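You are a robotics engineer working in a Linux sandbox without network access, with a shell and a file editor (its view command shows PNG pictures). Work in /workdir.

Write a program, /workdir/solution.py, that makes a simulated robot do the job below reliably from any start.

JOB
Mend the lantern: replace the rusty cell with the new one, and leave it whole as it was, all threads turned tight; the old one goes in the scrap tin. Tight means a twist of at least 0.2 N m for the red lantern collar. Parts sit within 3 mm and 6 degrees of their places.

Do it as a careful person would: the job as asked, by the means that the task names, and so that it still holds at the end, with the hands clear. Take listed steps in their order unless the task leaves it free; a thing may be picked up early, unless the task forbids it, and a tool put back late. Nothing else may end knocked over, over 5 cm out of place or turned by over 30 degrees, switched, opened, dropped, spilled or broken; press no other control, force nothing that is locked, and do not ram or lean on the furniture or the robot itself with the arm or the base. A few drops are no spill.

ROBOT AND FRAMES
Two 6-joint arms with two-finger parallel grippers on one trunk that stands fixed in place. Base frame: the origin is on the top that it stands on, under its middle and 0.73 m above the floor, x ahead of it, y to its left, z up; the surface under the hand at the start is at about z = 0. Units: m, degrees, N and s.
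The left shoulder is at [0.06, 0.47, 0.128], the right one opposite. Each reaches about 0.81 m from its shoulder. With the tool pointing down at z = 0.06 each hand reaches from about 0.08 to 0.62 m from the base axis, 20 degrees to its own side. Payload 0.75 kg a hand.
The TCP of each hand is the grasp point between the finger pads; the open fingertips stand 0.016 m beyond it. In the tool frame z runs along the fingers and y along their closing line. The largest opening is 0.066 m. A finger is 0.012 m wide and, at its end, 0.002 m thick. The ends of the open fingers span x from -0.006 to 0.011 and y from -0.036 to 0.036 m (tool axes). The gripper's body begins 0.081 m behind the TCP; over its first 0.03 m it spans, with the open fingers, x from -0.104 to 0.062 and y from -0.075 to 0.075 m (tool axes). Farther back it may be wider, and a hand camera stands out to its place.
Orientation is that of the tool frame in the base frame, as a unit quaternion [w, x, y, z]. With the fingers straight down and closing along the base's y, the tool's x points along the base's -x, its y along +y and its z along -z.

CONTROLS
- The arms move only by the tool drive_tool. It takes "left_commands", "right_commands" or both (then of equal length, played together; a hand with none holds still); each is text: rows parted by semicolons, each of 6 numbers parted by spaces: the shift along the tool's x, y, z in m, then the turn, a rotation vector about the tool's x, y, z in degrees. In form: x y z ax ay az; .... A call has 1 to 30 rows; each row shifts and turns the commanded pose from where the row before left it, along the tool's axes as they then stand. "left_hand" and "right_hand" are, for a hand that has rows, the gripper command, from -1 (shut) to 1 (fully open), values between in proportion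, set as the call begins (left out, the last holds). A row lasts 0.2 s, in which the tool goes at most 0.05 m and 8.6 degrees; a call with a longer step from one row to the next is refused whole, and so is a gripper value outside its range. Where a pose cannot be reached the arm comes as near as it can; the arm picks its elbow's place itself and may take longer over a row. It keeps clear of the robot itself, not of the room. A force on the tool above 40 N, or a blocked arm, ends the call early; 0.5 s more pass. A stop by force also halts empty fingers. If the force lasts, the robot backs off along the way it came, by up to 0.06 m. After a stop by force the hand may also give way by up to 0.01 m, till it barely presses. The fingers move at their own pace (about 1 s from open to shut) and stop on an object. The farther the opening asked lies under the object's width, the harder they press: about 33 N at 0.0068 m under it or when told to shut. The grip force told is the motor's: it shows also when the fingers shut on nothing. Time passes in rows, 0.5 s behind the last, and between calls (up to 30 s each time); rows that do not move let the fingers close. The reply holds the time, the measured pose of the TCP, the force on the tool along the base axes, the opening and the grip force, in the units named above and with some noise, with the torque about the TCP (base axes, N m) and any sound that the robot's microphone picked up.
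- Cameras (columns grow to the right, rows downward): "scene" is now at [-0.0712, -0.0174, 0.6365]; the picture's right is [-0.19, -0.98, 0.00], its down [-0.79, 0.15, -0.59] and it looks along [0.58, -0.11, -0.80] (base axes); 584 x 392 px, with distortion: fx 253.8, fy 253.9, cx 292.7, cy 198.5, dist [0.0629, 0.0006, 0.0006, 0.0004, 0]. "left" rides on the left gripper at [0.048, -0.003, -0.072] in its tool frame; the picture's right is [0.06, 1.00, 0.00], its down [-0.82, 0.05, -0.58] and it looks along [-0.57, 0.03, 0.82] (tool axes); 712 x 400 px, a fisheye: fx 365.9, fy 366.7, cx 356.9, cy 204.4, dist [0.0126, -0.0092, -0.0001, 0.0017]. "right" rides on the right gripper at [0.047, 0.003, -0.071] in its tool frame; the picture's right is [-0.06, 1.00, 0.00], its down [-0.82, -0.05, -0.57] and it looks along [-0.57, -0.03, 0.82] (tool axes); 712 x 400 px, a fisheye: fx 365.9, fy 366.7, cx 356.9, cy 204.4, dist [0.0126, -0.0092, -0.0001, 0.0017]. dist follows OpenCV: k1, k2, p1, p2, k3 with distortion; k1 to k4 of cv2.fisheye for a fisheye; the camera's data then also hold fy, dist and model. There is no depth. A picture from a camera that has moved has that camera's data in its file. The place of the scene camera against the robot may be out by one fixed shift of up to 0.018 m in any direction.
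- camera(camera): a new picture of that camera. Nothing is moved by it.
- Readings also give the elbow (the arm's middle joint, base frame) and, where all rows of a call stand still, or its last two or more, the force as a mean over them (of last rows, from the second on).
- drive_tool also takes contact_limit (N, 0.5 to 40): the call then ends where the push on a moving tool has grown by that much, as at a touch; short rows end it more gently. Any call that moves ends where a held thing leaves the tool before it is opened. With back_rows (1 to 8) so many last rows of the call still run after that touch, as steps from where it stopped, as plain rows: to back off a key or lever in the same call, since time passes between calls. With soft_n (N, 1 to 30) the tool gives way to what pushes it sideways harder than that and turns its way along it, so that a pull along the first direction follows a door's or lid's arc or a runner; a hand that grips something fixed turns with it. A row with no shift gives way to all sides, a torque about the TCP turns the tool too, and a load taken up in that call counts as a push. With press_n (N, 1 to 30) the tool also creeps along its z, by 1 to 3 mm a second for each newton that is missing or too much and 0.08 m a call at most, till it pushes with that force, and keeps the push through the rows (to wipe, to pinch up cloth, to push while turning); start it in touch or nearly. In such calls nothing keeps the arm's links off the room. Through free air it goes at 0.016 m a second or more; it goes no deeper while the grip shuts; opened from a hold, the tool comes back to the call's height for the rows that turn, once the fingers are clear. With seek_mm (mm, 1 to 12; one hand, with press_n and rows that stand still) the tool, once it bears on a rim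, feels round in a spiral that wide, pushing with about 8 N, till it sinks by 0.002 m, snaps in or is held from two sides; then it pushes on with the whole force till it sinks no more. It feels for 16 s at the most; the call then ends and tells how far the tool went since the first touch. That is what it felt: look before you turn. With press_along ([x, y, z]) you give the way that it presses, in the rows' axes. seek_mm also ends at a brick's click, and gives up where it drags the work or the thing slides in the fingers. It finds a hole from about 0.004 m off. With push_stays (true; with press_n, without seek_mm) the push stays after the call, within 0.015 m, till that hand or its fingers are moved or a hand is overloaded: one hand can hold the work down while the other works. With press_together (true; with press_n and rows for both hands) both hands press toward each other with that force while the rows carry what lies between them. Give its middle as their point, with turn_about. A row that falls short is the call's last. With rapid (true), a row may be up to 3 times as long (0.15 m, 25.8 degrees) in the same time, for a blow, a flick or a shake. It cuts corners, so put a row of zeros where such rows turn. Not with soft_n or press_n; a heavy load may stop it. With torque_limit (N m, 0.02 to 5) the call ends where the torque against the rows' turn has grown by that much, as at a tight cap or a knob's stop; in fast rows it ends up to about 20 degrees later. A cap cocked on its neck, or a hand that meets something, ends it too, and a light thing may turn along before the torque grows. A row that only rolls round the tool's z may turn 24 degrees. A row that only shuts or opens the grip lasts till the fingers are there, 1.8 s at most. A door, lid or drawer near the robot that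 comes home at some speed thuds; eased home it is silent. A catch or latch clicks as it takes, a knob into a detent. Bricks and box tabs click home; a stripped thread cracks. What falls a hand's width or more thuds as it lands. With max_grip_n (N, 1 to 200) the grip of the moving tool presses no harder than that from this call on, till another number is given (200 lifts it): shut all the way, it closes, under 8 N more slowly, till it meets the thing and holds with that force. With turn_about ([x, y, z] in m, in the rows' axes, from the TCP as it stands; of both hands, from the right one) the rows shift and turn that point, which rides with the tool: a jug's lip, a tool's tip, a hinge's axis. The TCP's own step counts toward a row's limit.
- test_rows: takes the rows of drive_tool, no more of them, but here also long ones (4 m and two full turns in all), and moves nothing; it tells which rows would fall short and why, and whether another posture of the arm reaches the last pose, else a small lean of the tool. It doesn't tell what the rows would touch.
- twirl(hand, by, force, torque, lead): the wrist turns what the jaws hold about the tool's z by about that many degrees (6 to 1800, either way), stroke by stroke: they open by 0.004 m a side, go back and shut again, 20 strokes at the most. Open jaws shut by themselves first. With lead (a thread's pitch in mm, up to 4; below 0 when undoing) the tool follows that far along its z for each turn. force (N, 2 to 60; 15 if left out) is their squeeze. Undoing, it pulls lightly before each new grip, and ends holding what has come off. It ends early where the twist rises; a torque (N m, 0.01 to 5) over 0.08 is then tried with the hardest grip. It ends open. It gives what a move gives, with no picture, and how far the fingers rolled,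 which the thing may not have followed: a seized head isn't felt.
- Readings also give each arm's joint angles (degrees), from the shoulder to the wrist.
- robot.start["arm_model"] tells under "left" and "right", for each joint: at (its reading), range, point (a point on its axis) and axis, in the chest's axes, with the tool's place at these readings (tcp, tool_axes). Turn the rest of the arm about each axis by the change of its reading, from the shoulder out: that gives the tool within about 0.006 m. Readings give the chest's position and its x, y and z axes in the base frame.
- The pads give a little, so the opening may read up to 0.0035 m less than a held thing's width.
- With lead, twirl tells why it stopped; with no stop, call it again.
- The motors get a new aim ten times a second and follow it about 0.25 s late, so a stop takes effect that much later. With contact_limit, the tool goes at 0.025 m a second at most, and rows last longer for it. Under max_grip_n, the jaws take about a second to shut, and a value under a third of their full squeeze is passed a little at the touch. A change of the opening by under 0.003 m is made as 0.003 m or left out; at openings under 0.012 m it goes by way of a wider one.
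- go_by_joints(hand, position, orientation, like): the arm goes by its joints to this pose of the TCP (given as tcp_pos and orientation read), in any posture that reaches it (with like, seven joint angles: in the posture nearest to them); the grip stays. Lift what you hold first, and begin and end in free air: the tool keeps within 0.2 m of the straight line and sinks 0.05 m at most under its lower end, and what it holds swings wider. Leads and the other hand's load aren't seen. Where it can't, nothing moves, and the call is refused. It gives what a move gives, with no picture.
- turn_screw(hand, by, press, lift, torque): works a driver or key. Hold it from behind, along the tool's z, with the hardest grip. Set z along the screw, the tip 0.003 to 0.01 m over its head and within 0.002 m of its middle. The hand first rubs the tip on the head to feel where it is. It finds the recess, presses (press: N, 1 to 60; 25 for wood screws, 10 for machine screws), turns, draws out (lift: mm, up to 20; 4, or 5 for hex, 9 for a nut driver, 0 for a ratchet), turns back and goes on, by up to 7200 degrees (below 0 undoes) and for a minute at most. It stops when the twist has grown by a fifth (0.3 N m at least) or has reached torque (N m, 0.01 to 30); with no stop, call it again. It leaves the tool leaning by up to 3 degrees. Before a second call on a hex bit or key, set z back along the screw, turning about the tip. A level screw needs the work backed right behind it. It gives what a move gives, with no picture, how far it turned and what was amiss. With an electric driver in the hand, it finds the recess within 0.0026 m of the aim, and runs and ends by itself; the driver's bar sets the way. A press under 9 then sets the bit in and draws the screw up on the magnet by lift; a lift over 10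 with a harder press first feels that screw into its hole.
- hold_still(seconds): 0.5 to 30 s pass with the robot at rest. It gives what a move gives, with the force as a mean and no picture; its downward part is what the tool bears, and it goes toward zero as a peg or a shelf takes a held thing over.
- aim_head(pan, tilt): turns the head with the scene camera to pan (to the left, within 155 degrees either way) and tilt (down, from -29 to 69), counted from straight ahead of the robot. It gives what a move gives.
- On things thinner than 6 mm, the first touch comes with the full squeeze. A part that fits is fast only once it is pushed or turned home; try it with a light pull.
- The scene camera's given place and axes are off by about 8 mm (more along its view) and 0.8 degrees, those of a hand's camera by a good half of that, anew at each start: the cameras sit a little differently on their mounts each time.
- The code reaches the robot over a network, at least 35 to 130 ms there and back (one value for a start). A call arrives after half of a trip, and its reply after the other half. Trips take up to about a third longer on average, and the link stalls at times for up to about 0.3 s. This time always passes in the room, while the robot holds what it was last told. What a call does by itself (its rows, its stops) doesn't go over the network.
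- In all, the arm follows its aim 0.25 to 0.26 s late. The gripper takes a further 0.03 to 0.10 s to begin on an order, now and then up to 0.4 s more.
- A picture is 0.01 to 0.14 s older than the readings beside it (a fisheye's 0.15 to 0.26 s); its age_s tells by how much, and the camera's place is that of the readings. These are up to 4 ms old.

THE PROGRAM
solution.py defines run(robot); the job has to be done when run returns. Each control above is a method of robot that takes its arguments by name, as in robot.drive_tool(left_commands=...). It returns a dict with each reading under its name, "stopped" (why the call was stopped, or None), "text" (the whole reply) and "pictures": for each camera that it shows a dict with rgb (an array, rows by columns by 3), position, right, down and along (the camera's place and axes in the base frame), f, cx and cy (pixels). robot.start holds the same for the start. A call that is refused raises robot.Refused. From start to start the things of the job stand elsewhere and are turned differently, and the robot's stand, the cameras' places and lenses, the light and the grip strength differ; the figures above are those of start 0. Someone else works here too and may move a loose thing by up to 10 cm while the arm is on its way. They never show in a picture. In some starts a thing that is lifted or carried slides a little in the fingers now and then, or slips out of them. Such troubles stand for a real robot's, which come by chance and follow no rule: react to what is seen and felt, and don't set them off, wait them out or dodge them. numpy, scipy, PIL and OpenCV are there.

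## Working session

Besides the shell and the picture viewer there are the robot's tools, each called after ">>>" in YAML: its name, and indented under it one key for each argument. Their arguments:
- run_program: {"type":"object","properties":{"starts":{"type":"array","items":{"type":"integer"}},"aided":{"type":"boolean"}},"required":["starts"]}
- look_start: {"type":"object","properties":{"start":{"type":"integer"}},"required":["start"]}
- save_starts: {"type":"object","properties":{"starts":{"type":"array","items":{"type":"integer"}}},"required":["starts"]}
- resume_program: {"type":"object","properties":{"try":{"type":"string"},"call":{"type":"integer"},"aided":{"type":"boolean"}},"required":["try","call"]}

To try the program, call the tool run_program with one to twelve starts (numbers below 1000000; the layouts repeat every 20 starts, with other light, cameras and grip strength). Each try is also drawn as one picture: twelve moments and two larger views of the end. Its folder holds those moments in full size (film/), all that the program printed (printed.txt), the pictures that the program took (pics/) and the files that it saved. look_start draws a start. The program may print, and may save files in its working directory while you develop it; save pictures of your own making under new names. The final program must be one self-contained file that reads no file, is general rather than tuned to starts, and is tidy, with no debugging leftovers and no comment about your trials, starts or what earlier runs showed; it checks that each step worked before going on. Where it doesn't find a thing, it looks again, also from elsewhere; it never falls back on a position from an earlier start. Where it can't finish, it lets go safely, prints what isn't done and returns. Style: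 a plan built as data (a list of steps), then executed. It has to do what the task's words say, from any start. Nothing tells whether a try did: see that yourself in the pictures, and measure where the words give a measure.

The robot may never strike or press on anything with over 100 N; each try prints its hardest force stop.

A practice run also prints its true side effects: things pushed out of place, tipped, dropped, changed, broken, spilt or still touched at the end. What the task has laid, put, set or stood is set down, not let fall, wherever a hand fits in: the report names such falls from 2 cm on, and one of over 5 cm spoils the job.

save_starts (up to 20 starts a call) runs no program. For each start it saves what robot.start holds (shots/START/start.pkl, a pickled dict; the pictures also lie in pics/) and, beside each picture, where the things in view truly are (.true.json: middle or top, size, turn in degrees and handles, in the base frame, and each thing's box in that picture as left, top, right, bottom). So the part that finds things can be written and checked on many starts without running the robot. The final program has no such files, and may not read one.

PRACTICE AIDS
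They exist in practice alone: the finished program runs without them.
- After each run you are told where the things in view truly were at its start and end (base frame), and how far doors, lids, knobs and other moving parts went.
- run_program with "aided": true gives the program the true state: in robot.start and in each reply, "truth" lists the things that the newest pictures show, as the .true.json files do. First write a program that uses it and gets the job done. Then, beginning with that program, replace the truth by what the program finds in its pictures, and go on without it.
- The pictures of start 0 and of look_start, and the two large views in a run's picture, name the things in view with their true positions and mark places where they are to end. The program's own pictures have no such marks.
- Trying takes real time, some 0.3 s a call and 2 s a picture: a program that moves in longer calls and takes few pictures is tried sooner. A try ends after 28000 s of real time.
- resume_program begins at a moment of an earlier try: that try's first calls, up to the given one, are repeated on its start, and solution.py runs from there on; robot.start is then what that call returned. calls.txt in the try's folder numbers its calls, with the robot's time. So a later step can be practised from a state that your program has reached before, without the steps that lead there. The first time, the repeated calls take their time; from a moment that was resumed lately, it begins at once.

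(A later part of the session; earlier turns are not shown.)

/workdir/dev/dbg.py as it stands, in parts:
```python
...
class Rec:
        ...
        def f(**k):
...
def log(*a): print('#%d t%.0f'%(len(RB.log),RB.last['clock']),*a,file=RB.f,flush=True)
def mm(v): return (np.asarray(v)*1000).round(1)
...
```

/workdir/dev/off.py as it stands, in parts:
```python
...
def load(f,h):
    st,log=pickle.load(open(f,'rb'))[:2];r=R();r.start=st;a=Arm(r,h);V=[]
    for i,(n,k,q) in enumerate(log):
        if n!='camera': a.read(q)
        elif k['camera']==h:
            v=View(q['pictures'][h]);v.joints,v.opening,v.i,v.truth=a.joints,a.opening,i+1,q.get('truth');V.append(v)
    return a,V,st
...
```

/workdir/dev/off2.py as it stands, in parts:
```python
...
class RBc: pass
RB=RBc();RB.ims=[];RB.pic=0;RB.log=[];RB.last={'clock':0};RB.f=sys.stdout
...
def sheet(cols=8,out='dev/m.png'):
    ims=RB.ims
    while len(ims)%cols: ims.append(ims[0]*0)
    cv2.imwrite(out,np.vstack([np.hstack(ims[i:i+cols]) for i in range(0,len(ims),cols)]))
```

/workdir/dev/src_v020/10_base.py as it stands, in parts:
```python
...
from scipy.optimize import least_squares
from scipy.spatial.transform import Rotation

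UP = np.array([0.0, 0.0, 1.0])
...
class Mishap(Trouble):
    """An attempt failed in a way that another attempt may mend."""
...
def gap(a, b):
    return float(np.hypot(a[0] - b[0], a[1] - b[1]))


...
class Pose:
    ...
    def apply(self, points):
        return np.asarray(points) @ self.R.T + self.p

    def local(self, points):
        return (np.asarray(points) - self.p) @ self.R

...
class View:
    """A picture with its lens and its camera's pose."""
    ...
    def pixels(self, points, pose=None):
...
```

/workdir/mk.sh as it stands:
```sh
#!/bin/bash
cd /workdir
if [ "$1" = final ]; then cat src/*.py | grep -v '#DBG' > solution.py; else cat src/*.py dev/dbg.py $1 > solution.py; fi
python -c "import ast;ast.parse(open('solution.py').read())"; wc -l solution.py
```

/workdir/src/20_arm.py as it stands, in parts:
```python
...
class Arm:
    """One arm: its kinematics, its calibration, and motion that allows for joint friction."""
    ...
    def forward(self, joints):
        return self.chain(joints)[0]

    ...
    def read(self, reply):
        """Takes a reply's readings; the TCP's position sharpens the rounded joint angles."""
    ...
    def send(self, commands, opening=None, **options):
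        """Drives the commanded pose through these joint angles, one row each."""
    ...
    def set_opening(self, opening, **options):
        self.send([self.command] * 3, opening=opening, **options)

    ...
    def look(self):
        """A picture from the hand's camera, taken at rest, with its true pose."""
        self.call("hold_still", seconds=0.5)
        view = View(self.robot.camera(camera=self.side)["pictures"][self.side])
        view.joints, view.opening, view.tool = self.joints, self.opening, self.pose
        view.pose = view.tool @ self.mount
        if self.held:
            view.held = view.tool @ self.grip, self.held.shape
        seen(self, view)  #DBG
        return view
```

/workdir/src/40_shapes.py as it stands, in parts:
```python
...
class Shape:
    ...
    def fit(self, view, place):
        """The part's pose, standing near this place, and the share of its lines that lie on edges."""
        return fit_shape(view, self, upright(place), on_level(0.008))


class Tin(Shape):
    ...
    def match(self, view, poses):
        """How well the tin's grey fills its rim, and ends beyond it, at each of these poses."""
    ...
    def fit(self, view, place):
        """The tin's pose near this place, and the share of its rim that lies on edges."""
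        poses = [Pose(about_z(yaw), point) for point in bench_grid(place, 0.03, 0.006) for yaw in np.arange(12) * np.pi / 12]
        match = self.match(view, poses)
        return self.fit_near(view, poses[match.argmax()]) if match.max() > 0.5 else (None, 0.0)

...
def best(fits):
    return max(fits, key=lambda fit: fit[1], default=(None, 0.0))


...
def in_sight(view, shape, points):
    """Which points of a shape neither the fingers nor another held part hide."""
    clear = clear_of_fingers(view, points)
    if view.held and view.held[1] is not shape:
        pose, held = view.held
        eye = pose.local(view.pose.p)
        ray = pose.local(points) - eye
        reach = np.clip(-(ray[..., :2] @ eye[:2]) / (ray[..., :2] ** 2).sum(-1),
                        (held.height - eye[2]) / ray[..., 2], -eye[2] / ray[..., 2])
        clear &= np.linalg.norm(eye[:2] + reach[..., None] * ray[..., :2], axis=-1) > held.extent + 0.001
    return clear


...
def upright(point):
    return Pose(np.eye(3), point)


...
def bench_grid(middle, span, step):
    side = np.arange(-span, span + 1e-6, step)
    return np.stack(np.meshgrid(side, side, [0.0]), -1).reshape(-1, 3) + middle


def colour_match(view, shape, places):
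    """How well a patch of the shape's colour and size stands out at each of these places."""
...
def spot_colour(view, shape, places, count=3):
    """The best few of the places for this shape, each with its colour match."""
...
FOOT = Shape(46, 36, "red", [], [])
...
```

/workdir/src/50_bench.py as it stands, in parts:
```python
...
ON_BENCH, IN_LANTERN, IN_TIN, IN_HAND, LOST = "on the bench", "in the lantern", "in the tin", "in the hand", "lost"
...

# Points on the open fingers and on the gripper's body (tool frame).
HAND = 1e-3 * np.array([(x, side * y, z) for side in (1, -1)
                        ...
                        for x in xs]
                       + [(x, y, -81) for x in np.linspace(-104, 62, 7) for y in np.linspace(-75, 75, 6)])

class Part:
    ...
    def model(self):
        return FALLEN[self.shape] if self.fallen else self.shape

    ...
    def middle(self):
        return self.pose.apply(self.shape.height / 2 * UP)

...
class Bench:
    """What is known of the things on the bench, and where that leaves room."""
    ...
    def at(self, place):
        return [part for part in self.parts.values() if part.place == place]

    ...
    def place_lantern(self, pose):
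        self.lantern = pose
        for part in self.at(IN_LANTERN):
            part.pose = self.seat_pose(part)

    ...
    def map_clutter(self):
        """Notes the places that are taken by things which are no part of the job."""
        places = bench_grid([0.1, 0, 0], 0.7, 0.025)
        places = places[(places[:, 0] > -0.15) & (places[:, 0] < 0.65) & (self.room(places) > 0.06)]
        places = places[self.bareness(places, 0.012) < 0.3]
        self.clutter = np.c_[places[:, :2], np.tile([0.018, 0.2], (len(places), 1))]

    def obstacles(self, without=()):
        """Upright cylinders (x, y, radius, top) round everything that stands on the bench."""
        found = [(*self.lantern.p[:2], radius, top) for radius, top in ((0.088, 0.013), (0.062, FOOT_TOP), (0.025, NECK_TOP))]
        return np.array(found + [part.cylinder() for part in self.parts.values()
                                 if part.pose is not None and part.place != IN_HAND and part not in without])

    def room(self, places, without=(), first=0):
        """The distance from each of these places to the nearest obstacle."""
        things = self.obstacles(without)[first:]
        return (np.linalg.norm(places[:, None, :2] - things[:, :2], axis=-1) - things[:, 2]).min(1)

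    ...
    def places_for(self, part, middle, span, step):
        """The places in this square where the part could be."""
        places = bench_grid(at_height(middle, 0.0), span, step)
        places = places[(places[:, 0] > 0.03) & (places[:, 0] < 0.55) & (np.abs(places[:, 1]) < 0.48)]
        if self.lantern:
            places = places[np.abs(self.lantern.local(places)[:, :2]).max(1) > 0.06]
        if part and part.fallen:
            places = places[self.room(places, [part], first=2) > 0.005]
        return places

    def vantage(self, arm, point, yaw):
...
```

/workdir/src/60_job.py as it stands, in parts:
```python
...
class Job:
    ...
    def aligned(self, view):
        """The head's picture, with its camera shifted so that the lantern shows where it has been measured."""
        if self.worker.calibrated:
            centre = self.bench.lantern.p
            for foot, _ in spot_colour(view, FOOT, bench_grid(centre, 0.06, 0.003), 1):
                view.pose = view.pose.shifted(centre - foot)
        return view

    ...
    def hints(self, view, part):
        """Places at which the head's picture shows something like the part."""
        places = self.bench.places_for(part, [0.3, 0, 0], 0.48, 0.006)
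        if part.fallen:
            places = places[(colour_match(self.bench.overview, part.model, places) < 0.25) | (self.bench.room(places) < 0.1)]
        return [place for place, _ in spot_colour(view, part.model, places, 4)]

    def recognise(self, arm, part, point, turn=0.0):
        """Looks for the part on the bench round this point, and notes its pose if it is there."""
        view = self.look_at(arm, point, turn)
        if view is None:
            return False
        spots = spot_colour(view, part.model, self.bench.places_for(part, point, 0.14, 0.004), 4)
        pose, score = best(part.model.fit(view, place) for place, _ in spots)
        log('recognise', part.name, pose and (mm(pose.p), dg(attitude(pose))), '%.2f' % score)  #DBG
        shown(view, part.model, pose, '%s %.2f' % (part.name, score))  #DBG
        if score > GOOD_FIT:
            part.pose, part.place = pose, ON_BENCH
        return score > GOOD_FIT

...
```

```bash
        flange = centre + np.c_[0.0225 * np.cos(angles), 0.0225 * np.sin(angles), 0 * angles + NECK_TOP + 0.001]
        share = np.median(sample(view.rgb, view.pixels(flange))) / np.percentile(view.rgb, 80)
        log('flange', '%.2f' % share)  #DBG
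        return share > 0.5

    def turn_over(self, part):
        """Sets a fallen part down a quarter turn nearer to upright or, where there is no room to, elsewhere."""
        heading, tilt = attitude(part.pose)
        rests = np.array([0, part.model.lie, np.pi])
        stage = np.abs(rests - tilt).argmin()
        point = part.pose.apply(min(part.hold, part.shape.height / 2) * UP) if stage == 1 else part.middle
        for wanted in rests[max(stage - 1, 0)], rests[stage]:
            for arm in self.worker, self.helper:
                for yaw in heading + np.radians(np.arange(0, 360, 30 if tilt > 3 else 180)):
                    for way in (1, -1) if tilt > 3 else (np.cos(yaw - heading),):
                        pose = grasp_pose(point, yaw, MIDDLE_LEAN + way * (wanted - tilt) / 2)
                        if self.bench.can_work(arm, pose, [part]):
                            log('turn over', part.name, arm.side, dg([heading, tilt, wanted, yaw, MIDDLE_LEAN + way * (wanted - tilt) / 2]))  #DBG
                            return arm, pose, wanted
        raise Trouble(f"there is no room to grip the fallen {part.name}")

    def stand_up(self, part, finder):
        arm, pose, part.tilt = self.turn_over(part)
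        if arm is not finder:
            self.survey(arm)
            self.locate(part, arm)
            arm, pose, part.tilt = self.turn_over(part)
        self.travel(arm, at_least(pose, part.top + 0.024), within=0.002)
        self.grasp(arm, part, pose)
        self.set_down(arm, self.bench.free_spot(part, [arm] if arm is self.worker else self.arms))

    # ---- setting down

    def hover(self, arm, point, rim, without=()):
        """Brings the held part over a point, clear of the rim, and takes a picture."""
        def pose_at(yaw):
            return carry_pose(arm.grip, point, yaw, arm.held.tilt)

        yaw = self.bench.best_yaw(arm, pose_at, point, without, np.pi / 2 * arm.held.fallen)
        if yaw is None:
            raise Mishap(f"there is no room to set the {arm.held.name} down")
        self.travel(arm, pose_at(yaw).shifted((max(rim - point[2], 0) + 0.018) * UP), within=0.002)
        return self.check_grip(arm)

    def land(self, arm, point, place, rim=0.0):
        """Lowers the held part, guided from the rim on, and lets go if it comes to rest on the point."""
        part = arm.held
        goal = carry_pose(arm.grip, point, yaw_of(arm.pose), part.tilt)
        guided = (goal.p[2] + 0.005, goal.p[2] + rim - point[2] + 0.002) if rim else (-1.0, -1.0)
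        touched = arm.lower(goal.shifted(-0.012 * UP), guided=guided)
        pose = arm.pose @ arm.grip
        log('put', part.name, touched, mm(pose.p - point), 'tilt', dg(attitude(pose)))  #DBG
        if not arm.holds():
            raise Mishap(f"the {part.name} has left the fingers")
        if not touched or pose.p[2] > point[2] + (0.01 if part.fallen else 0.006):
            return False
        part.place, part.pose = place, Pose(pose.R if part.fallen else np.eye(3), at_height(pose.p, point[2]))
        arm.release()
        arm.move(at_least(arm.pose, part.top + 0.03), stride=0.008)
        return True

    def set_down(self, arm, spot):
        """Sets the held part on a spot of the bench, after a look whether that is still bare."""
        part, point = arm.held, FALLEN[arm.held.shape].resting(spot, 0.0, arm.held.tilt).p * UP + spot
        self.bench.taken.append(spot)
        view = self.hover(arm, point, point[2] + self.bench.ceiling() - 0.014)
        around = bench_grid(spot + 0.01 * UP, 0.03, 0.005)
        around = around[in_sight(view, None, around)]
        covered = sum(sample(colour_map(view, colour), view.pixels(around)).sum() for colour in ("blue", "dull", "red"))
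        log('bare?', len(around), '%.1f' % covered)  #DBG
        if covered > 15:
            raise Mishap(f"something stands where the {part.name} was to go")
        self.hover(arm, point, 0.0)
        if not self.land(arm, point, ON_BENCH):
            raise Mishap(f"the {part.name} did not come to rest on the bench")
        self.bench.taken.pop()
        if not part.fallen:
            self.refine(arm, part)

    def into_lantern(self, arm, point):
        bench, part = self.bench, arm.held
        neck = CAPPED_NECK if bench.parts["head"].place == IN_LANTERN else NECK
        for aim in AIMS:
            view = self.hover(arm, at_height(point, part.seat), part.rim, bench.at(IN_LANTERN))
            pose, score = fit_shape(view, neck, upright(at_height(point, 0.0)), on_level(0.004))
            log('neck', mm(pose.p - bench.lantern.p), '%.2f' % score)  #DBG
            shown(view, neck, pose, 'neck %.2f' % score)  #DBG
            if score > GOOD_FIT and gap(pose.p, bench.lantern.p) < 0.006:
                point = pose.p
            if self.land(arm, at_height(point, part.seat) + aim, IN_LANTERN, part.rim):
                if part.shape is not COLLAR:
                    self.refine(arm, part)
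                return
        raise Mishap(f"the {part.name} does not go into its place")

    def into_tin(self, arm, point):
        part, tin, yaw = arm.held, self.bench.tin, bearing(arm.shoulder, point)
        self.travel(arm, self.bench.lifted(arm, carry_pose(arm.grip, point + about_z(yaw) @ [-0.035, 0, 0.095], yaw)))
        view = self.check_grip(arm)
        pose, score = TIN.fit_near(view, tin.pose)
        log('tin', mm(pose.p), mm(pose.p - point), '%.2f' % score)  #DBG
        shown(view, TIN, pose, 'tin %.2f' % score)  #DBG
        if score > GOOD_FIT:
            tin.pose = pose
        else:
            self.locate(tin, arm)
        floor = at_height(tin.pose.p, TIN_FLOOR)
        self.hover(arm, floor, tin.top, [tin])
        if not self.land(arm, floor, IN_TIN):
            raise Mishap(f"the {part.name} did not come to rest in the tin")
        if not self.shows_in_tin(arm.look(), part):
            self.doubt(part)
            raise Mishap(f"the {part.name} does not show in the tin")

    def advance(self, part, goal):
        """Moves a part once: to its goal or, to stand it up or to hand it over, to a spot of the bench."""
        bench, finder = self.bench, None
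        if part.place == ON_BENCH:
            finder = self.locate(part)
            if part.fallen:
                self.stand_up(part, finder)
            if part.fallen or goal == ON_BENCH:
                return
        if goal == ON_BENCH:
            point, deliver = bench.free_spot(part, [self.worker]), self.set_down
        else:
            point, deliver = (bench.tin.pose.p, self.into_tin) if goal == IN_TIN else (bench.lantern.p, self.into_lantern)
        arms = [self.worker, self.helper] if part.place == ON_BENCH else [self.worker]
        arm = next((arm for arm in arms if least_lean(arm, part.pose.p, point) is not None), None)
        if arm is None:
            arm, point, deliver = self.arm_for(part.pose.p), bench.free_spot(part, self.arms), self.set_down
        lean = least_lean(arm, part.pose.p, point)
        if lean is None:
            raise Trouble(f"the {part.name} is out of reach")
        log('transfer', part.name, arm.side, 'lean', dg(lean), deliver.__name__, mm(point))  #DBG
        self.survey(arm)
        if finder and arm is not finder:
            self.locate(part, arm)
        self.pick(arm, part, lean)
        deliver(arm, point)

    # ---- the collar's thread

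    def at_collar(self, height, turn):
        """The upright hand's pose at the collar, when that has its underside at this height."""
        centre = self.bench.lantern.p
        point = at_height(centre, height + self.bench.parts["collar"].hold)
        return grasp_pose(point, bearing(self.worker.shoulder, centre) + turn, 0.0)

    def grip_collar(self, height, turn):
        """Rolls the open hand round the collar to this turn, and shuts it."""
        arm, goal = self.worker, self.at_collar(height, turn)
        if gap(arm.pose.p, goal.p) > 0.01 or arm.pose.p[2] > goal.p[2] + 0.02:
            self.travel(arm, at_least(self.at_collar(height, 0.0), LANTERN_TOP + 0.026), within=0.0015)
            arm.move(self.at_collar(0.078, 0.0), stride=0.008, within=0.0015)
            arm.move(self.at_collar(height, 0.0), stride=0.006)
        arm.roll(wrapped(yaw_of(arm.pose) - yaw_of(goal) + turn) - turn)
        arm.move(goal, stride=0.006, within=0.001)
        arm.set_opening(0, max_grip_n=SQUEEZE)
        if abs(arm.opening - self.bench.parts["collar"].width) > 0.004:
            raise Mishap("the fingers did not close on the collar")

    def collar_is_free(self):
        """Raises the gripped collar a little, and sees whether the lantern's foot stays down."""
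        arm, start = self.worker, self.worker.pose
        arm.move(start.shifted(0.008 * UP), stride=0.004)
        view = arm.look()
        cameras = [self.bench.lantern.shifted(rise * UP).inverse() @ view.pose for rise in (0, arm.pose.p[2] - start.p[2])]
        misses = see_foot(view, cameras[0], 12)
        log('free?', mm(arm.pose.p - start.p), [(len(misses(c)), round(float(np.median(misses(c))), 1)) for c in cameras], arm.force)  #DBG
        arm.move(start.shifted(0.001 * UP), stride=0.003)
        stayed, risen = (misses(camera) for camera in cameras)
        return not len(stayed) or abs(np.median(stayed)) < abs(np.median(risen))

    def turn_until_tight(self):
        """Turns the collar stroke by stroke until the twist has grown enough above that of free running."""
        arm, growth = self.worker, 0.0
        while growth < TIGHT_TWIST:
            sunk = PITCH * sum(angle for angle, _ in self.twists) / (2 * np.pi)
            if sunk > 6 * PITCH:
                raise Trouble("the collar does not get tight")
            self.grip_collar(max(COLLAR_TIGHT, self.bench.parts["collar"].seat - sunk), np.pi / 2)
            arm.nudge([0, 0, -0.002, 0, 0, 0])
            turned = 0.0
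            trace = []  #DBG
            while turned < 3.1 and growth < TIGHT_TWIST:
                angle = np.radians(20 if growth < 0.08 else 8 if growth < 0.2 else 4)
                arm.roll(angle, -PITCH * angle / (2 * np.pi), pace=0.12)
                turned += angle
                self.twists.append((angle, arm.moment[2]))
                growth = arm.moment[2] - np.median([twist for _, twist in self.twists[:20]])
                trace.append('%.2f/%.0f/%.0f' % (arm.moment[2], arm.force[2], arm.pose.p[2] * 1000))  #DBG
            log('screw', '%.1f' % (sunk * 1000), *trace)  #DBG
            arm.release()
        return sum(angle for angle, _ in self.twists) / (2 * np.pi)

    # ---- the steps of the plan

    def find_lantern(self):
        bench = self.bench
        for pan in (0, 25, -25):
            bench.overview = self.look_over(pan)
            foot = spot_colour(bench.overview, FOOT, bench_grid([0.3, 0, 0], 0.25, 0.006), 1)
            if foot and foot[0][1] > 0.6:
                break
        else:
            raise Trouble("the lantern is not to be found")
        bench.place_lantern(upright(foot[0][0]))
        self.worker, self.helper = sorted(self.arms, key=lambda arm: gap(arm.shoulder, bench.lantern.p))
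        self.survey(self.worker)
        self.aligned(bench.overview)

    def find_loose_things(self):
        for part in self.bench.at(ON_BENCH):
            part.pose = next((upright(place) for place in self.hints(self.bench.overview, part)), None)
        for part in self.bench.at(ON_BENCH):
            self.locate(part)
        self.bench.map_clutter()

    def unscrew(self):
        arm, collar = self.worker, self.bench.parts["collar"]
        for stroke in range(14):
            self.grip_collar(min(COLLAR_TIGHT + stroke * PITCH / 2, collar.seat), -np.pi / 2)
            arm.roll(-np.pi, PITCH / 2)
            log('undo', stroke, mm(arm.pose.p), arm.force, arm.moment, arm.opening)  #DBG
            undone = COLLAR_TIGHT + (stroke + 1) * PITCH / 2 > collar.seat and self.collar_is_free()
            arm.release()
            if undone:
                arm.roll(np.pi / 2)
                return
        raise Trouble("the collar does not come off")

    def put(self, name, goal):
        part = self.bench.parts[name]
        for _ in range(8):
            if part.place == goal and not part.fallen:
                return
            self.advance(part, goal)
        raise Trouble(f"the {name} could not be put {goal}")

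    def screw_down(self):
        """A collar that binds before it has run down its thread is undone and started anew."""
        if self.turn_until_tight() < 2.3:
            self.twists = []
            self.unscrew()
            raise Mishap("the collar binds too early")

    def withdraw(self):
        self.rise(self.worker)  #DBG
        self.look_at(self.worker, self.bench.lantern.p)  #DBG
        for arm in self.arms:
            self.park(arm)
        self.look_over()  #DBG

    # ---- when something goes wrong

    def free_hands(self):
        """Opens the hands that carry nothing, notes what they have lost, and raises both."""
        for arm in self.arms:
            if arm.held and not arm.holds():
                self.doubt(arm.held)
            if not arm.holds() and (arm.held or not arm.parked):
                arm.release()
            self.rise(arm)

    def unload(self):
        for arm in self.arms:
            if arm.held:
                self.set_down(arm, self.bench.free_spot(arm.held, [arm]))

    def recover(self):
        """Finds what has been lost or moved, and sets down what is still held."""
        self.free_hands()
        if self.worker.calibrated:
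            standing = self.bench.at(ON_BENCH)
            for part in self.bench.at(LOST):
                self.seek(part)
            for part in standing:
                self.locate(part)
        self.unload()

    def carry_out(self, step, *arguments):
        for attempt in range(6):
            try:
                if attempt:
                    self.recover()
                return step(self, *arguments)
            except (Mishap, self.robot.Refused) as mishap:
                print(f"Mishap: {mishap}.")
                log('MISHAP', mishap)  #DBG
        raise Trouble("there were too many mishaps")

    def give_up(self):
        """Sets down what is held and takes the hands away, as far as that can be done."""
        for action in (self.free_hands, self.unload, self.free_hands, self.unload, self.withdraw):
            try:
                action()
            except (Trouble, self.robot.Refused) as trouble:
                print(f"While letting go: {trouble}.")


PLAN = [
    ("find the lantern", Job.find_lantern),
    ("find the new cell and the scrap tin", Job.find_loose_things),
    ("unscrew the collar", Job.unscrew),
    ("take the collar off", Job.put, "collar", ON_BENCH),
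    ("take the globe off", Job.put, "globe", ON_BENCH),
    ("take the light head with its reflector off", Job.put, "head", ON_BENCH),
    ("put the rusty cell in the scrap tin", Job.put, "rusty cell", IN_TIN),
    ("put the new cell in", Job.put, "new cell", IN_LANTERN),
    ("put the light head back", Job.put, "head", IN_LANTERN),
    ("put the globe back", Job.put, "globe", IN_LANTERN),
    ("put the collar back", Job.put, "collar", IN_LANTERN),
    ("screw the collar tight", Job.screw_down),
    ("take the hands away", Job.withdraw),
]


def run(robot):
    job = Job(robot)
    first = restore(job)  #DBG
    for index, (_, *step) in enumerate(PLAN):
        if index < first: continue  #DBG
        checkpoint(job, index)  #DBG
        log('STEP', _)  #DBG
        try:
            job.carry_out(*step)
        except Trouble as trouble:
            log('TROUBLE', trouble)  #DBG
            job.give_up()
            print(f"Stopped: {trouble}. Not done: " + "; ".join(entry[0] for entry in PLAN[index:]) + ".")
            return
    print("The lantern is mended.")
EOF
python - <<'EOF'
s=open('dev/dbg.py').read()
s=s.replace("('clock','left','right','chest','head pan','taken'))]","('clock','left','right','chest','head pan','taken','stop','hardest'))]")
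a=s.index('def checkpoint');b=s.index('_run=run')
s=s[:a]+'''def checkpoint(job,index):
    B=job.bench;o=B.overview
    st=dict(index=index,start={k:(v if k!='pictures' else {c:dict(d,rgb=np.zeros((4,4,3),np.uint8)) for c,d in v.items()}) for k,v in RB.start.items() if k!='truth'},
        lantern=P2(B.lantern),worker=job.worker.side,clutter=B.clutter,parts={n:{k:(P2(v) if k=='pose' else v) for k,v in p.__dict__.items() if k in('pose','place','fallen','tilt')} for n,p in B.parts.items()},
        arms=[dict({k:getattr(a,k) for k in ARMKEYS},mount=P2(a.mount)) for a in job.arms],
        overview=o and dict(rgb=cv2.imencode('.jpg',o.rgb.astype(np.uint8),[1,95])[1].tobytes(),f=o.f[0],fy=o.f[1],cx=o.centre[0],cy=o.centre[1],dist=o.k[:5],position=o.pose.p,right=o.pose.R[:,0],down=o.pose.R[:,1],along=o.pose.R[:,2]))
    RB.checkpoints[len(RB.log)]=st
def restore(job):
    st=globals().get('RESUME');B=job.bench
    if not st: return 0
    B.lantern=UP2(st['lantern']);B.clutter=st['clutter']
    for n,d in st['parts'].items(): B.parts[n].__dict__.update(d,pose=UP2(d['pose']))
    for a,d in zip(job.arms,st['arms']):
        for k in ARMKEYS: setattr(a,k,d[k])
        a.mount=UP2(d['mount'])
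    job.worker,job.helper=job.arms if st['worker']=='left' else job.arms[::-1]
    o=st['overview'];B.overview=View(dict(o,rgb=cv2.imdecode(np.frombuffer(o['rgb'],np.uint8),1)))
    return st['index']
'''+s[b:]
open('dev/dbg.py','w').write(s)
EOF
./mk.sh; grep -h " calib " runs/018_*/notes.txt runs/020_*/notes.txt | cut -d' ' -f4-7 | tr '\n' ';'; cat > dev/fl.py <<'EOF'
exec(open('dev/off2.py').read())
import re
for d in sorted(glob.glob('runs/018_*')):
    run=d[5:];L=open(d+'/notes.txt').read().split('\n');want={}
    lan=[l for l in L if ' calib ' in l][0];lan=np.array(re.findall(r'\[([^\]]*)\]',lan)[2].split(),float)/1000
    for n in ('collar','globe','head'):
        l=[l for l in L if ' in hand '+n in l]
        if l: want[int(l[0].split()[0][1:])]=n
    out=[]
    for v in views(run,list(want)):
        angles = bearing(lan, v.pose.p) + np.linspace(-0.6, 0.6, 9)
        flange = lan + np.c_[0.0225 * np.cos(angles), 0.0225 * np.sin(angles), 0 * angles + NECK_TOP + 0.001]
        out.append('%.2f'%(np.median(sample(v.rgb, v.pixels(flange))) / np.percentile(v.rgb, 80)))
    print(run[-2:],*out,end=' | ')
EOF
python dev/fl.py
```

```text
1879 solution.py
left 12 32 0.24;right 12 32 0.26;left 12 32 0.26;right 12 33 0.31;left 11 30 0.32;right 12 30 0.27;left 12 32 0.27;right 12 32 0.42;left 10 26 0.34;right 12 34 0.34;left 12 33 0.25;right 12 28 0.28;left 12 35 0.22;right 12 30 0.35;left 12 26 0.22;right 12 30 0.29;left 11 27 0.32;right 12 34 0.34;left 12 29 0.33;left 11 32 0.34;right 12 28 0.31;left 12 31 0.25;right 12 27 0.35;left 12 32 0.32;left 11 29 0.35;left 11 28 0.29;left 12 30 0.27;left 11 28 0.34;left 11 27 0.30;left 11 28 0.26;left 11 29 0.33;left 12 32 0.29;left 11 27 0.42;20 0.63 0.91 0.18 | 21 0.59 0.77 0.16 | 22 0.84 0.85 0.55 | 24 0.65 0.85 0.19 | 25 0.78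 0.93 0.21 | 26 0.77 0.82 0.17 | 27 0.66 0.20 | 28 0.59 0.81 0.18 | 29 0.70 0.89 0.21 | 30 0.72 0.90 0.20 | 31 0.81 0.86 0.18 | 36 0.82 0.79 0.16 | 
```

```bash
cd /workdir; python - <<'EOF'
def sub(f,*pairs):
    s=open(f).read()
    for a,b in pairs:
        assert a in s,(f,a)
        s=s.replace(a,b)
    open(f,'w').write(s)
sub('src/60_job.py',
("return share > 0.5","return share > 0.4"),
("bench_grid([0.3, 0, 0], 0.25, 0.006), 1)","bench_grid([0.3, 0, 0], 0.3, 0.006), 1)"),
("point = part.pose.apply(min(part.hold, part.shape.height / 2) * UP) if stage == 1 else part.middle","point = part.pose.apply(min(part.hold, part.shape.height / 2) * UP)"),
("""        pose, score = best(part.model.fit(view, place) for place, _ in spots)
""","""        fits = [part.model.fit(view, place) for place, _ in spots]
        pose, score = best(fit for fit in fits if not part.fallen or self.bench.vacant(part.model.middle(fit[0])[None], part)[0])
"""),
("""            standing = self.bench.at(ON_BENCH)
""","""            standing = [part for part in self.bench.at(ON_BENCH) if part is not self.bench.tin or not self.bench.at(IN_TIN)]
"""))
sub('src/50_bench.py',
("""        if self.lantern:
            places = places[np.abs(self.lantern.local(places)[:, :2]).max(1) > 0.06]
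        if part and part.fallen:
            places = places[self.room(places, [part], first=2) > 0.005]
        return places
""","""        return places[self.vacant(places, part)]

    def vacant(self, places, part):
        \"\"\"Which places are not in the lantern's foot nor, for a fallen part, in another thing.\"\"\"
        vacant = np.abs(self.lantern.local(places)[:, :2]).max(1) > 0.06
        for other in self.at(ON_BENCH):
            if part.fallen and other is not part and other.pose is not None:
                vacant &= np.linalg.norm((places - other.middle)[:, :2], axis=1) > other.shape.radius + 0.008
        return vacant
"""),
("def room(self, places, without=(), first=0):","def room(self, places, without=()):"),
("self.obstacles(without)[first:]","self.obstacles(without)"),
("""                       + [(x, y, -81) for x in np.linspace(-104, 62, 7) for y in np.linspace(-75, 75, 6)])""",
"""                       + [(x, y, z) for x in np.linspace(-104, 62, 7) for y in np.linspace(-75, 75, 6) for z in (-81, -111)]
                       + [(x, y, z) for x in (-50, 0, 50) for y in (-50, 0, 50) for z in (-150, -190, -230)])"""),
("# Points on the open fingers and on the gripper's body (tool frame).","# Points on the open fingers, the gripper's body and the wrist (tool frame)."))
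sub('src/20_arm.py',("view.tool @ self.grip, self.held.shape","view.tool @ self.grip, self.held.model"))
sub('src/40_shapes.py',
("""        reach = np.clip(-(ray[..., :2] @ eye[:2]) / (ray[..., :2] ** 2).sum(-1),
                        (held.height - eye[2]) / ray[..., 2], -eye[2] / ray[..., 2])
""","""        ends = np.sort([(z - eye[2]) / ray[..., 2] for z in (0, held.height)], axis=0)
        reach = np.clip(-(ray[..., :2] @ eye[:2]) / (ray[..., :2] ** 2).sum(-1), *ends)
"""))
EOF
cat > dev/sub.py <<'EOF'
def sub(f,*pairs):
    s=open(f).read()
    for a,b in pairs:
        assert a in s,(f,a)
        s=s.replace(a,b)
    open(f,'w').write(s)
EOF
cat > dev/hint.py <<'EOF'
exec(open('dev/off2.py').read())
import re
for d in sorted(glob.glob('runs/018_*')+glob.glob('runs/020_*')):
    fs=sorted((f for f in glob.glob(d+'/pics/*scene.png') if '/000_' not in f),key=lambda f:int(f.split('/')[-1].split('_')[0]))
    j=json.load(open(fs[0][:-4]+'.json'));v=View(dict(j,rgb=np.array(Image.open(fs[0]).convert('RGB'))))
    L=open(d+'/notes.txt').read().split('\n');lan=[l for l in L if ' calib ' in l][0];lan=np.array(re.findall(r'\[([^\]]*)\]',lan)[2].split(),float)/1000
    job=Job.__new__(Job);job.bench=B=Bench();B.overview=v
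    foot=spot_colour(v,FOOT,bench_grid([0.3,0,0],0.3,0.006),1);B.place_lantern(upright(lan));job.worker=RBc();job.worker.calibrated=True;job.aligned(v)
    out=[mm(foot[0][0]-lan)[:2].round()]
    for n in ('new cell','tin'):
        m=[re.match(r'#(\d+) t\d+ recognise %s \[(.*?)\]'%n,l) for l in L];m=[x for x in m if x]
        p=np.array(m[0][2].split(),float)/1000 if m else np.zeros(3);H=job.hints(v,B.parts[n]);B.parts[n].pose=upright(p)
        out.append([int(gap(h,p)*1000) for h in H])
    B.map_clutter();print(d[-2:],*out,len(B.clutter))
    im=v.rgb.astype(np.uint8)[...,::-1].copy()
    for p in v.pixels(B.clutter[:,:3]*[1,1,0]): cv2.circle(im,tuple(p.round().astype(int).tolist()),1,(0,255,0),-1)
    RB.ims.append(im)
RB.ims=RB.ims[:6];sheet(3)
EOF
python dev/hint.py
```

```text
20 [40. -6.] [10, 33] [17, 154, 392, 490] 422
21 [16.  4.] [7, 31] [12, 283, 446, 504] 427
22 [15. 14.] [13, 38] [13, 217, 288, 317] 458
24 [-4. 18.] [9, 32] [8, 195, 377, 207] 473
25 [14. 11.] [8, 32, 18] [12, 213, 181, 292] 422
26 [5. 0.] [4, 27] [14, 324, 420, 388] 518
27 [20. -3.] [3, 26] [10, 271, 273, 200] 394
28 [-7. -4.] [7, 32] [8, 462, 294, 262] 480
29 [23. 16.] [12, 32, 18] [3, 307, 59, 635] 433
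30 [12. 10.] [12, 32] [13, 349, 50, 460] 411
31 [38.  5.] [16, 34] [11, 205, 241, 332] 390
36 [ 8. -8.] [8, 35] [19, 235, 343, 379] 468
40 [ 16. -19.] [10, 34, 14] [12, 158, 343, 296] 438
42 [27. 14.] [9, 32] [7, 221, 286, 314] 370
43 [16.  7.] [14, 35] [13, 195, 191, 426] 516
44 [ 2. -0.] [7, 31] [7, 197, 381, 204] 485
45 [14.  5.] [8, 30] [31, 205, 306, 62] 429
47 [14.  3.] [9, 32, 15] [12, 275, 271, 405] 465
49 [22. 17.] [8, 31, 17] [12, 304, 349, 626] 420
50 [24. -8.] [12, 33] [9, 349, 60, 429] 481
52 [ 26. -11.] [14, 38] [16, 120, 208, 215] 412
54 [21.  8.] [11, 30, 16] [14, 394, 77, 216] 351
```

View /workdir/dev/m.png

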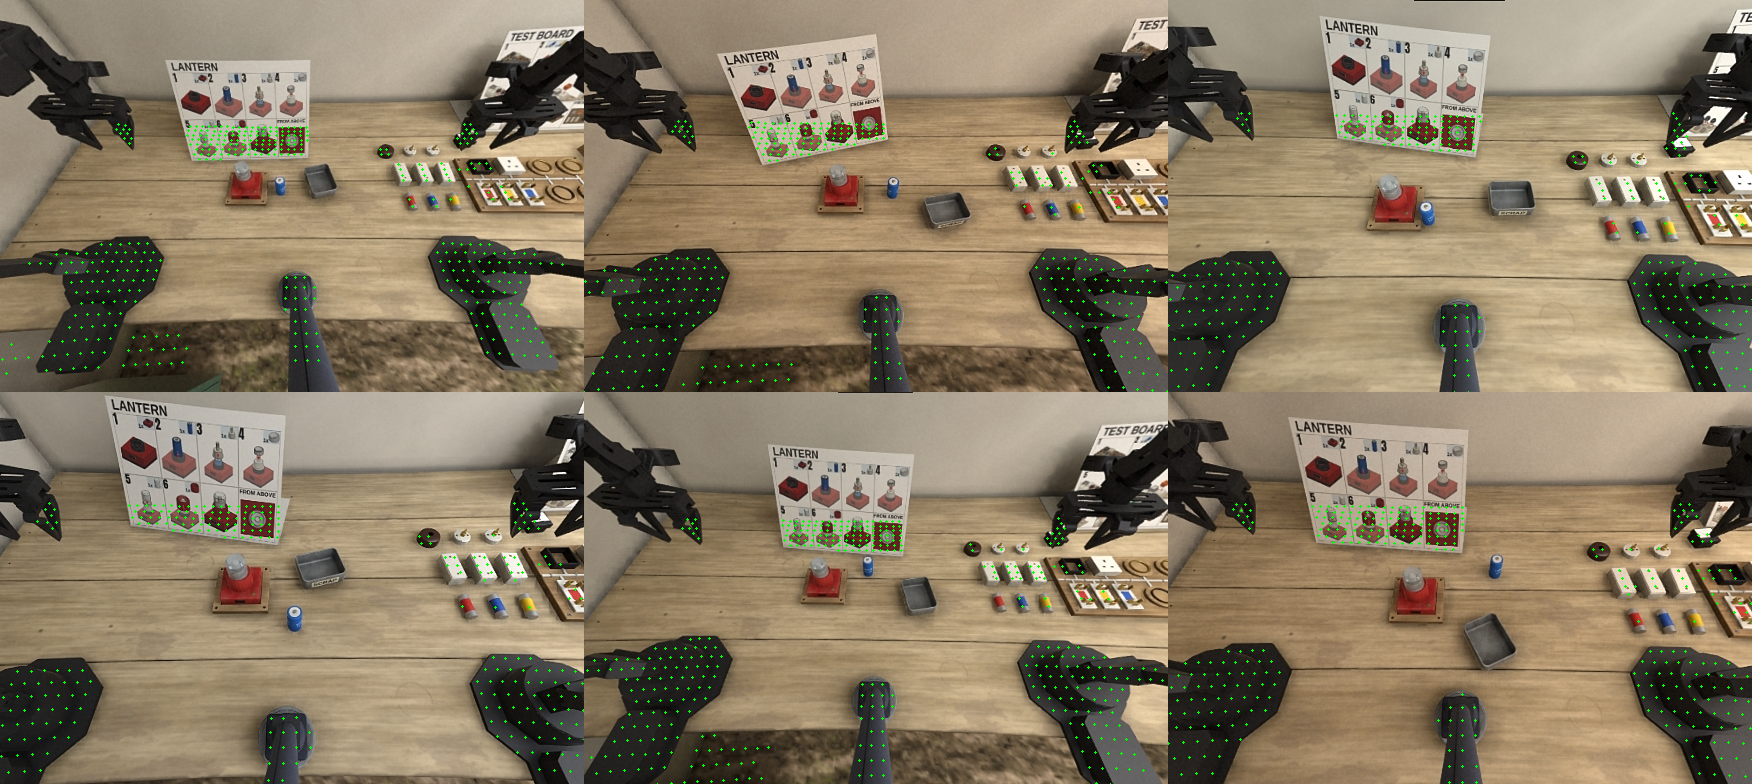

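```bash
cd /workdir; python - <<'EOF'
exec(open('dev/sub.py').read())
sub('src/60_job.py',
("""        if part.fallen:
            places = places[(colour_match(self.bench.overview, part.model, places) < 0.25) | (self.bench.room(places) < 0.1)]
""",""))
sub('src/50_bench.py',
("""Which places are not in the lantern's foot nor, for a fallen part, in another thing.\"\"\"
        vacant = np.abs(self.lantern.local(places)[:, :2]).max(1) > 0.06
""","""Which places are not in the lantern's foot or the clutter nor, for a fallen part, in another thing.\"\"\"
        vacant = np.abs(self.lantern.local(places)[:, :2]).max(1) > 0.06
        vacant &= KDTree(self.clutter[:, :2]).query(places[:, :2])[0] > 0.018
"""))
sub('src/10_base.py',("from scipy.spatial.transform","from scipy.spatial import KDTree\nfrom scipy.spatial.transform"))
from scipy.spatial import KDTree
import numpy as np
print(KDTree(np.zeros((0,2))).query(np.zeros((2,2))))
EOF
./mk.sh; cat > dev/sum.sh <<'EOF'
#!/bin/bash
# key events of a run
for d in runs/$1_*; do echo "== $d $(tail -1 $d/notes.txt | cut -d' ' -f1-2) $(tail -1 $d/printed.txt | cut -c1-90)"; grep -E "MISHAP|TROUBLE|Error|turn over|in seat|DROP" $d/notes.txt | cut -c1-150; done
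EOF
chmod +x dev/sum.sh
```

```text
(array([inf, inf]), array([0, 0]))
1885 solution.py
```

>>> run_program:
  starts: [21,27]
  aided: true

```text
start 21: the program ran to its end; ended at 1025 s after 752 calls; force stops 0; side effects: none; picture: runs/021_start21/film.png
truly, at the start (base frame, m): cell middle [0.332, -0.04, 0.035], turned 100.0 degrees; white light head middle [0.33, 0.11, 0.085], turned -90.0 degrees; silver reflector middle [0.33, 0.11, 0.09], turned -90.0 degrees; clear lantern globe middle [0.33, 0.11, 0.092], turned -90.0 degrees; red lantern collar middle [0.33, 0.11, 0.059], turned -90.0 degrees; scrap tin top [0.265, -0.185, 0.004], turned -78.0 degrees; red lantern foot middle [0.329, 0.11, 0.028], turned -90.0 degrees; scrap tin middle [0.265, -0.185, 0.02], turned -78.0 degrees; leaflet middle [0.591, 0.196, 0.133], turned -74.0 degrees; porcelain fuse cover middle [0.38, -0.41, 0.016], turned -86.0 degrees; brown switch dome middle [0.49, -0.385, 0.013], turned -90.0 degrees; red cartridge fuse middle [0.275, -0.418, 0.011], turned -86.0 degrees
truly, at the end (base frame, m): white light head middle [0.331, 0.109, 0.085], turned -90.0 degrees; silver reflector middle [0.331, 0.11, 0.09], turned -90.0 degrees; clear lantern globe middle [0.331, 0.11, 0.092], turned -90.0 degrees; red lantern collar middle [0.331, 0.109, 0.059], turned 91.0 degrees; rusty cell middle [0.266, -0.185, 0.039], turned -138.0 degrees; scrap tin top [0.265, -0.185, 0.004], turned -78.0 degrees; porcelain fuse cover middle [0.38, -0.41, 0.016], turned -86.0 degrees; porcelain fuse cover middle [0.38, -0.48, 0.016], turned -88.0 degrees; red cartridge fuse middle [0.275, -0.418, 0.011], turned -86.0 degrees; blue cartridge fuse middle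 [0.275, -0.484, 0.011], turned -87.0 degrees; porcelain fuse cover middle [0.38, -0.55, 0.016], turned -93.0 degrees; yellow cartridge fuse middle [0.275, -0.55, 0.011], turned -95.0 degrees; brown switch dome middle [0.49, -0.385, 0.013], turned -90.0 degrees; porcelain tumbler switch middle [0.49, -0.47, 0.02], turned -90.0 degrees; porcelain tumbler switch middle [0.49, -0.55, 0.02], turned -90.0 degrees; scrap tin middle [0.265, -0.185, 0.02], turned -78.0 degrees
The lantern is mended.

start 27: the program ran to its end; ended at 996 s after 741 calls; force stops 0; side effects: none; picture: runs/021_start27/film.png
truly, at the start (base frame, m): cell middle [0.356, -0.037, 0.035], turned -126.0 degrees; white light head middle [0.28, 0.06, 0.085], turned -90.0 degrees; silver reflector middle [0.28, 0.06, 0.09], turned -90.0 degrees; clear lantern globe middle [0.28, 0.06, 0.092], turned -90.0 degrees; red lantern collar middle [0.28, 0.06, 0.059], turned -90.0 degrees; scrap tin top [0.264, -0.196, 0.004], turned -122.0 degrees; red lantern foot middle [0.279, 0.06, 0.028], turned -90.0 degrees; scrap tin middle [0.264, -0.196, 0.02], turned -122.0 degrees; leaflet middle [0.588, 0.105, 0.133], turned -95.0 degrees; brown switch dome middle [0.44, -0.435, 0.013], turned -90.0 degrees; porcelain fuse cover middle [0.33, -0.46, 0.016], turned -86.0 degrees; red cartridge fuse middle [0.225, -0.468, 0.011], turned -86.0 degrees; porcelain fuse cover middle [0.33, -0.53, 0.016], turned -88.0 degrees
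truly, at the end (base frame, m): white light head middle [0.28, 0.06, 0.085], turned -91.0 degrees; silver reflector middle [0.279, 0.06, 0.09], turned -91.0 degrees; clear lantern globe middle [0.28, 0.06, 0.092], turned -91.0 degrees; red lantern collar middle [0.28, 0.06, 0.059], turned 69.0 degrees; rusty cell middle [0.264, -0.196, 0.039], turned -134.0 degrees; scrap tin top [0.264, -0.196, 0.004], turned -122.0 degrees; porcelain fuse cover middle [0.33, -0.46, 0.016], turned -86.0 degrees; porcelain fuse cover middle [0.33, -0.53, 0.016], turned -88.0 degrees; red cartridge fuse middle [0.225, -0.468, 0.011], turned -86.0 degrees; brown switch dome middle [0.44, -0.435, 0.013], turned -90.0 degrees; blue cartridge fuse middle [0.225, -0.534, 0.011], turned -87.0 degrees; porcelain tumbler switch middle [0.44, -0.52, 0.02], turned -90.0 degrees; porcelain fuse cover middle [0.33, -0.6, 0.016], turned -93.0 degrees; yellow cartridge fuse middle [0.225, -0.6, 0.011], turned -95.0 degrees; porcelain tumbler switch middle [0.44, -0.6, 0.02], turned -90.0 degrees; scrap tin middle [0.264, -0.196, 0.02], turned -122.0 degrees
The lantern is mended.
```

```bash
cd /workdir; dev/sum.sh 021; grep -hE "in hand|flange|bare\?|in tin\?|put " runs/021_start21/notes.txt | grep -v STEP | cut -c1-150 | head -60; grep -h " screw " runs/021_*/notes.txt | grep -v STEP | cut -d' ' -f4- | awk 'NR==6||NR==7||NR>12'
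```

```text
== runs/021_start21 #748 t1020 The lantern is mended.
== runs/021_start27 #737 t991 The lantern is mended.
#177 t242 in hand collar w 0.0567 at [326.6 103.6 136.6] change [-0.8 -0.2  1.2] tilt [128.4   0.1] 0.69 0.91
#177 t242 flange 0.71
#181 t248 in hand collar w 0.0567 at [250.2 261.8 141.7] change [-0. -0.  0.] tilt [66.9  0.2] 0.93 0.93
#181 t248 bare? 61 0.0
#184 t252 in hand collar w 0.0567 at [251.  259.5  18.3] change [ 0. -0. -0.] tilt [-61.1   0.2] 0.94 0.94
#192 t263 put collar True [ 0.2 -0.4 -0.5] tilt [-164.6    0.1]
#221 t305 in hand globe w 0.0437 at [325.5 105.3 128.6] change [-0.1 -0.   0.1] tilt [-54.4   1.9] 0.66 0.66
#221 t305 flange 0.81
#225 t311 in hand globe w 0.0437 at [191.7 -19.9 132.3] change [ 0.   0.  -0.1] tilt [172.7   0.2] 0.79 0.79
#225 t311 bare? 84 0.0
#228 t315 in hand globe w 0.0437 at [191.4 -20.5  19.6] change [ 0.1  0.  -0.1] tilt [128.9   0.3] 0.75 0.75
#236 t326 put globe True [-0.5 -0.1  0.8] tilt [124.4   0.1]
#263 t362 in hand head w 0.0378 at [324.2 105.9  92.1] change [0.2 0.1 0. ] tilt [-55.4   0.2] 0.65 0.65
#267 t368 in hand head w 0.0378 at [169.6 180.2  94.1] change [-0.5 -0.   0.9] tilt [-87.4   0.3] 0.49 0.49
#267 t368 bare? 73 0.0
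#270 t372 in hand head w 0.0378 at [170.5 178.9  20. ] change [ 0.4  0.1 -0.6] tilt [-142.9    0.1] 0.57 0.57
#278 t383 put head True [ 0.6 -0.4 -0.2] tilt [129.6   0.1]
#305 t421 in hand rusty cell w 0.0308 at [324.5 105.8  82.4] change [-1.6 -0.   1.9] tilt [-48.5   1.1] 0.72 0.80
#308 t426 in hand rusty cell w 0.0308 at [151.9  59.5  89.4] change [-0.4  0.1  0.5] tilt [121.3   0.5] 0.82 0.82
#308 t426 bare? 110 0.0
#312 t430 in hand rusty cell w 0.0308 at [149.8  61.4  16.5] change [ 0.2 -0.  -0.2] tilt [-102.9    0.4] 0.77 0.77
#321 t443 put rusty cell True [ 0.8 -1.7 -1.5] tilt [101.1   0.6]
#357 t491 in hand rusty cell w 0.0308 at [150.1  57.   78.4] change [ 0.8  0.2 -0.4] tilt [87.4  0.6] 0.88 0.88
#362 t500 in hand rusty cell w 0.0308 at [ 237.8 -221.5   94.5] change [ 0.2 -0.  -0.2] tilt [149.6   0.1] 0.84 0.84
#367 t505 in hand rusty cell w 0.0308 at [ 256.7 -191.9   56.4] change [-0.1  0.   0.1] tilt [-106.7    0.2] 0.79 0.79
#389 t536 put rusty cell True [ 1.7  1.3 -0. ] tilt [-127.3    0.2]
#393 t540 in tin? 0.28
#420 t578 in hand new cell w 0.0311 at [324.8 -44.1  70.4] change [-0.1 -0.2  0.1] tilt [-66.5   2.2] 0.68 0.76
#425 t585 in hand new cell w 0.0311 at [326.4 103.7  77. ] change [ 0.4 -0.1 -0.5] tilt [143.6   0.7] 0.74 0.74
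#450 t620 put new cell True [ 1.2 -2.  -0. ] tilt [141.    0.2]
#481 t660 in hand head w 0.0378 at [168.1 181.1  87.6] change [-0.4  0.3  0.5] tilt [-69.1   0.5] 0.56 0.56
#484 t665 in hand head w 0.0378 at [325.9 104.4  96.8] change [ 0.3 -0.  -0.5] tilt [49.8  0.1] 0.62 0.62
#501 t689 put head True [ 0.1 -0.8  0.3] tilt [81.4  0.2]
#529 t726 in hand globe w 0.0437 at [189.5 -20.2 125.7] change [ 0.7 -0.  -0.5] tilt [-72.9   0.2] 0.76 0.76
#533 t733 in hand globe w 0.0437 at [324.7 102.6 131.8] change [-0.1 -0.   0.2] tilt [29.2  0.2] 0.57 0.57
#563 t775 put globe True [-0.2 -0.6 -0.3] tilt [164.    0.1]
#592 t813 in hand collar w 0.0567 at [249.1 260.8 136.8] change [-0.3 -0.2  0.4] tilt [155.1   0.7] 0.76 0.92
#596 t820 in hand collar w 0.0567 at [326.2 101.9 140.6] change [ 0.  0. -0.] tilt [-75.4   0.2] 0.88 0.88
#632 t870 put collar True [ 0.3  0.5 -0.9] tilt [123.3   0.2]
10.0 0.04/4/71 0.07/8/71 0.11/7/71 0.10/6/70 0.08/7/70 0.05/8/70 0.05/6/70 0.03/5/69 0.31/7/69
12.0 0.33/2/71 0.40/4/71
10.1 0.04/0/71 0.13/-1/71 0.07/0/71 0.10/1/71 0.09/1/71 0.04/-0/71 0.04/0/71 0.04/-0/70 0.04/-0/70 0.28/0/70
12.2 0.26/4/69 0.36/5/69 0.25/5/69 0.39/9/69
```

```bash
cd /workdir; cat > dev/slip.py <<'EOF'

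SLIP=dict(rng=None,armed=None,p=0.45,done=set())
_grasp=Job.grasp
def grasp(self,arm,part,pose):
    if SLIP['rng'] is None: SLIP['rng']=np.random.default_rng(int(abs(self.worker.offsets).sum()*1e7))
    key=(part.name,part.place);SLIP['armed']=None
    _grasp(self,arm,part,pose)
    if not part.fallen and key not in SLIP['done'] and SLIP['rng'].random()<SLIP['p']: SLIP['armed']=SLIP['rng'].uniform(-.1,1.1)
    SLIP['done'].add(key)
Job.grasp=grasp
_follow=Arm.follow
def follow(self,way):
    if self.held and SLIP['armed'] is not None and gap(self.forward(way[-1]).p,self.forward(self.joints).p)>.04:
        k=int(np.clip(SLIP['armed'],0,1)*len(way));SLIP['armed']=None
        if k: _follow(self,way[:k])
        log('DROP',self.held.name,'%d/%d'%(k,len(way)),mm((self.pose@self.grip).p-JOB[0].bench.lantern.p))
        rest=(way[k:k+2]+[way[-1]]*2)[:2] if k else [self.joints]*2
        self.send([self.command+q-self.joints for q in rest],opening=self.held.width+.009)
        self.set_opening(.066)
        self.held.width+=1
        try: raise Mishap('dev slip')
        finally: SLIP['fix']=self.held
    _follow(self,way)
Arm.follow=follow
JOB=[]
_init=Job.__init__
def init(self,robot): _init(self,robot);JOB[:]=[self];SLIP.update(rng=None,armed=None,done=set())
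Job.__init__=init
_fh=Job.free_hands
def fh(self):
    try: _fh(self)
    finally:
        if SLIP.get('fix'): SLIP.pop('fix').width-=1
Job.free_hands=fh
EOF
./mk.sh dev/slip.py
```

```text
1919 solution.py
```

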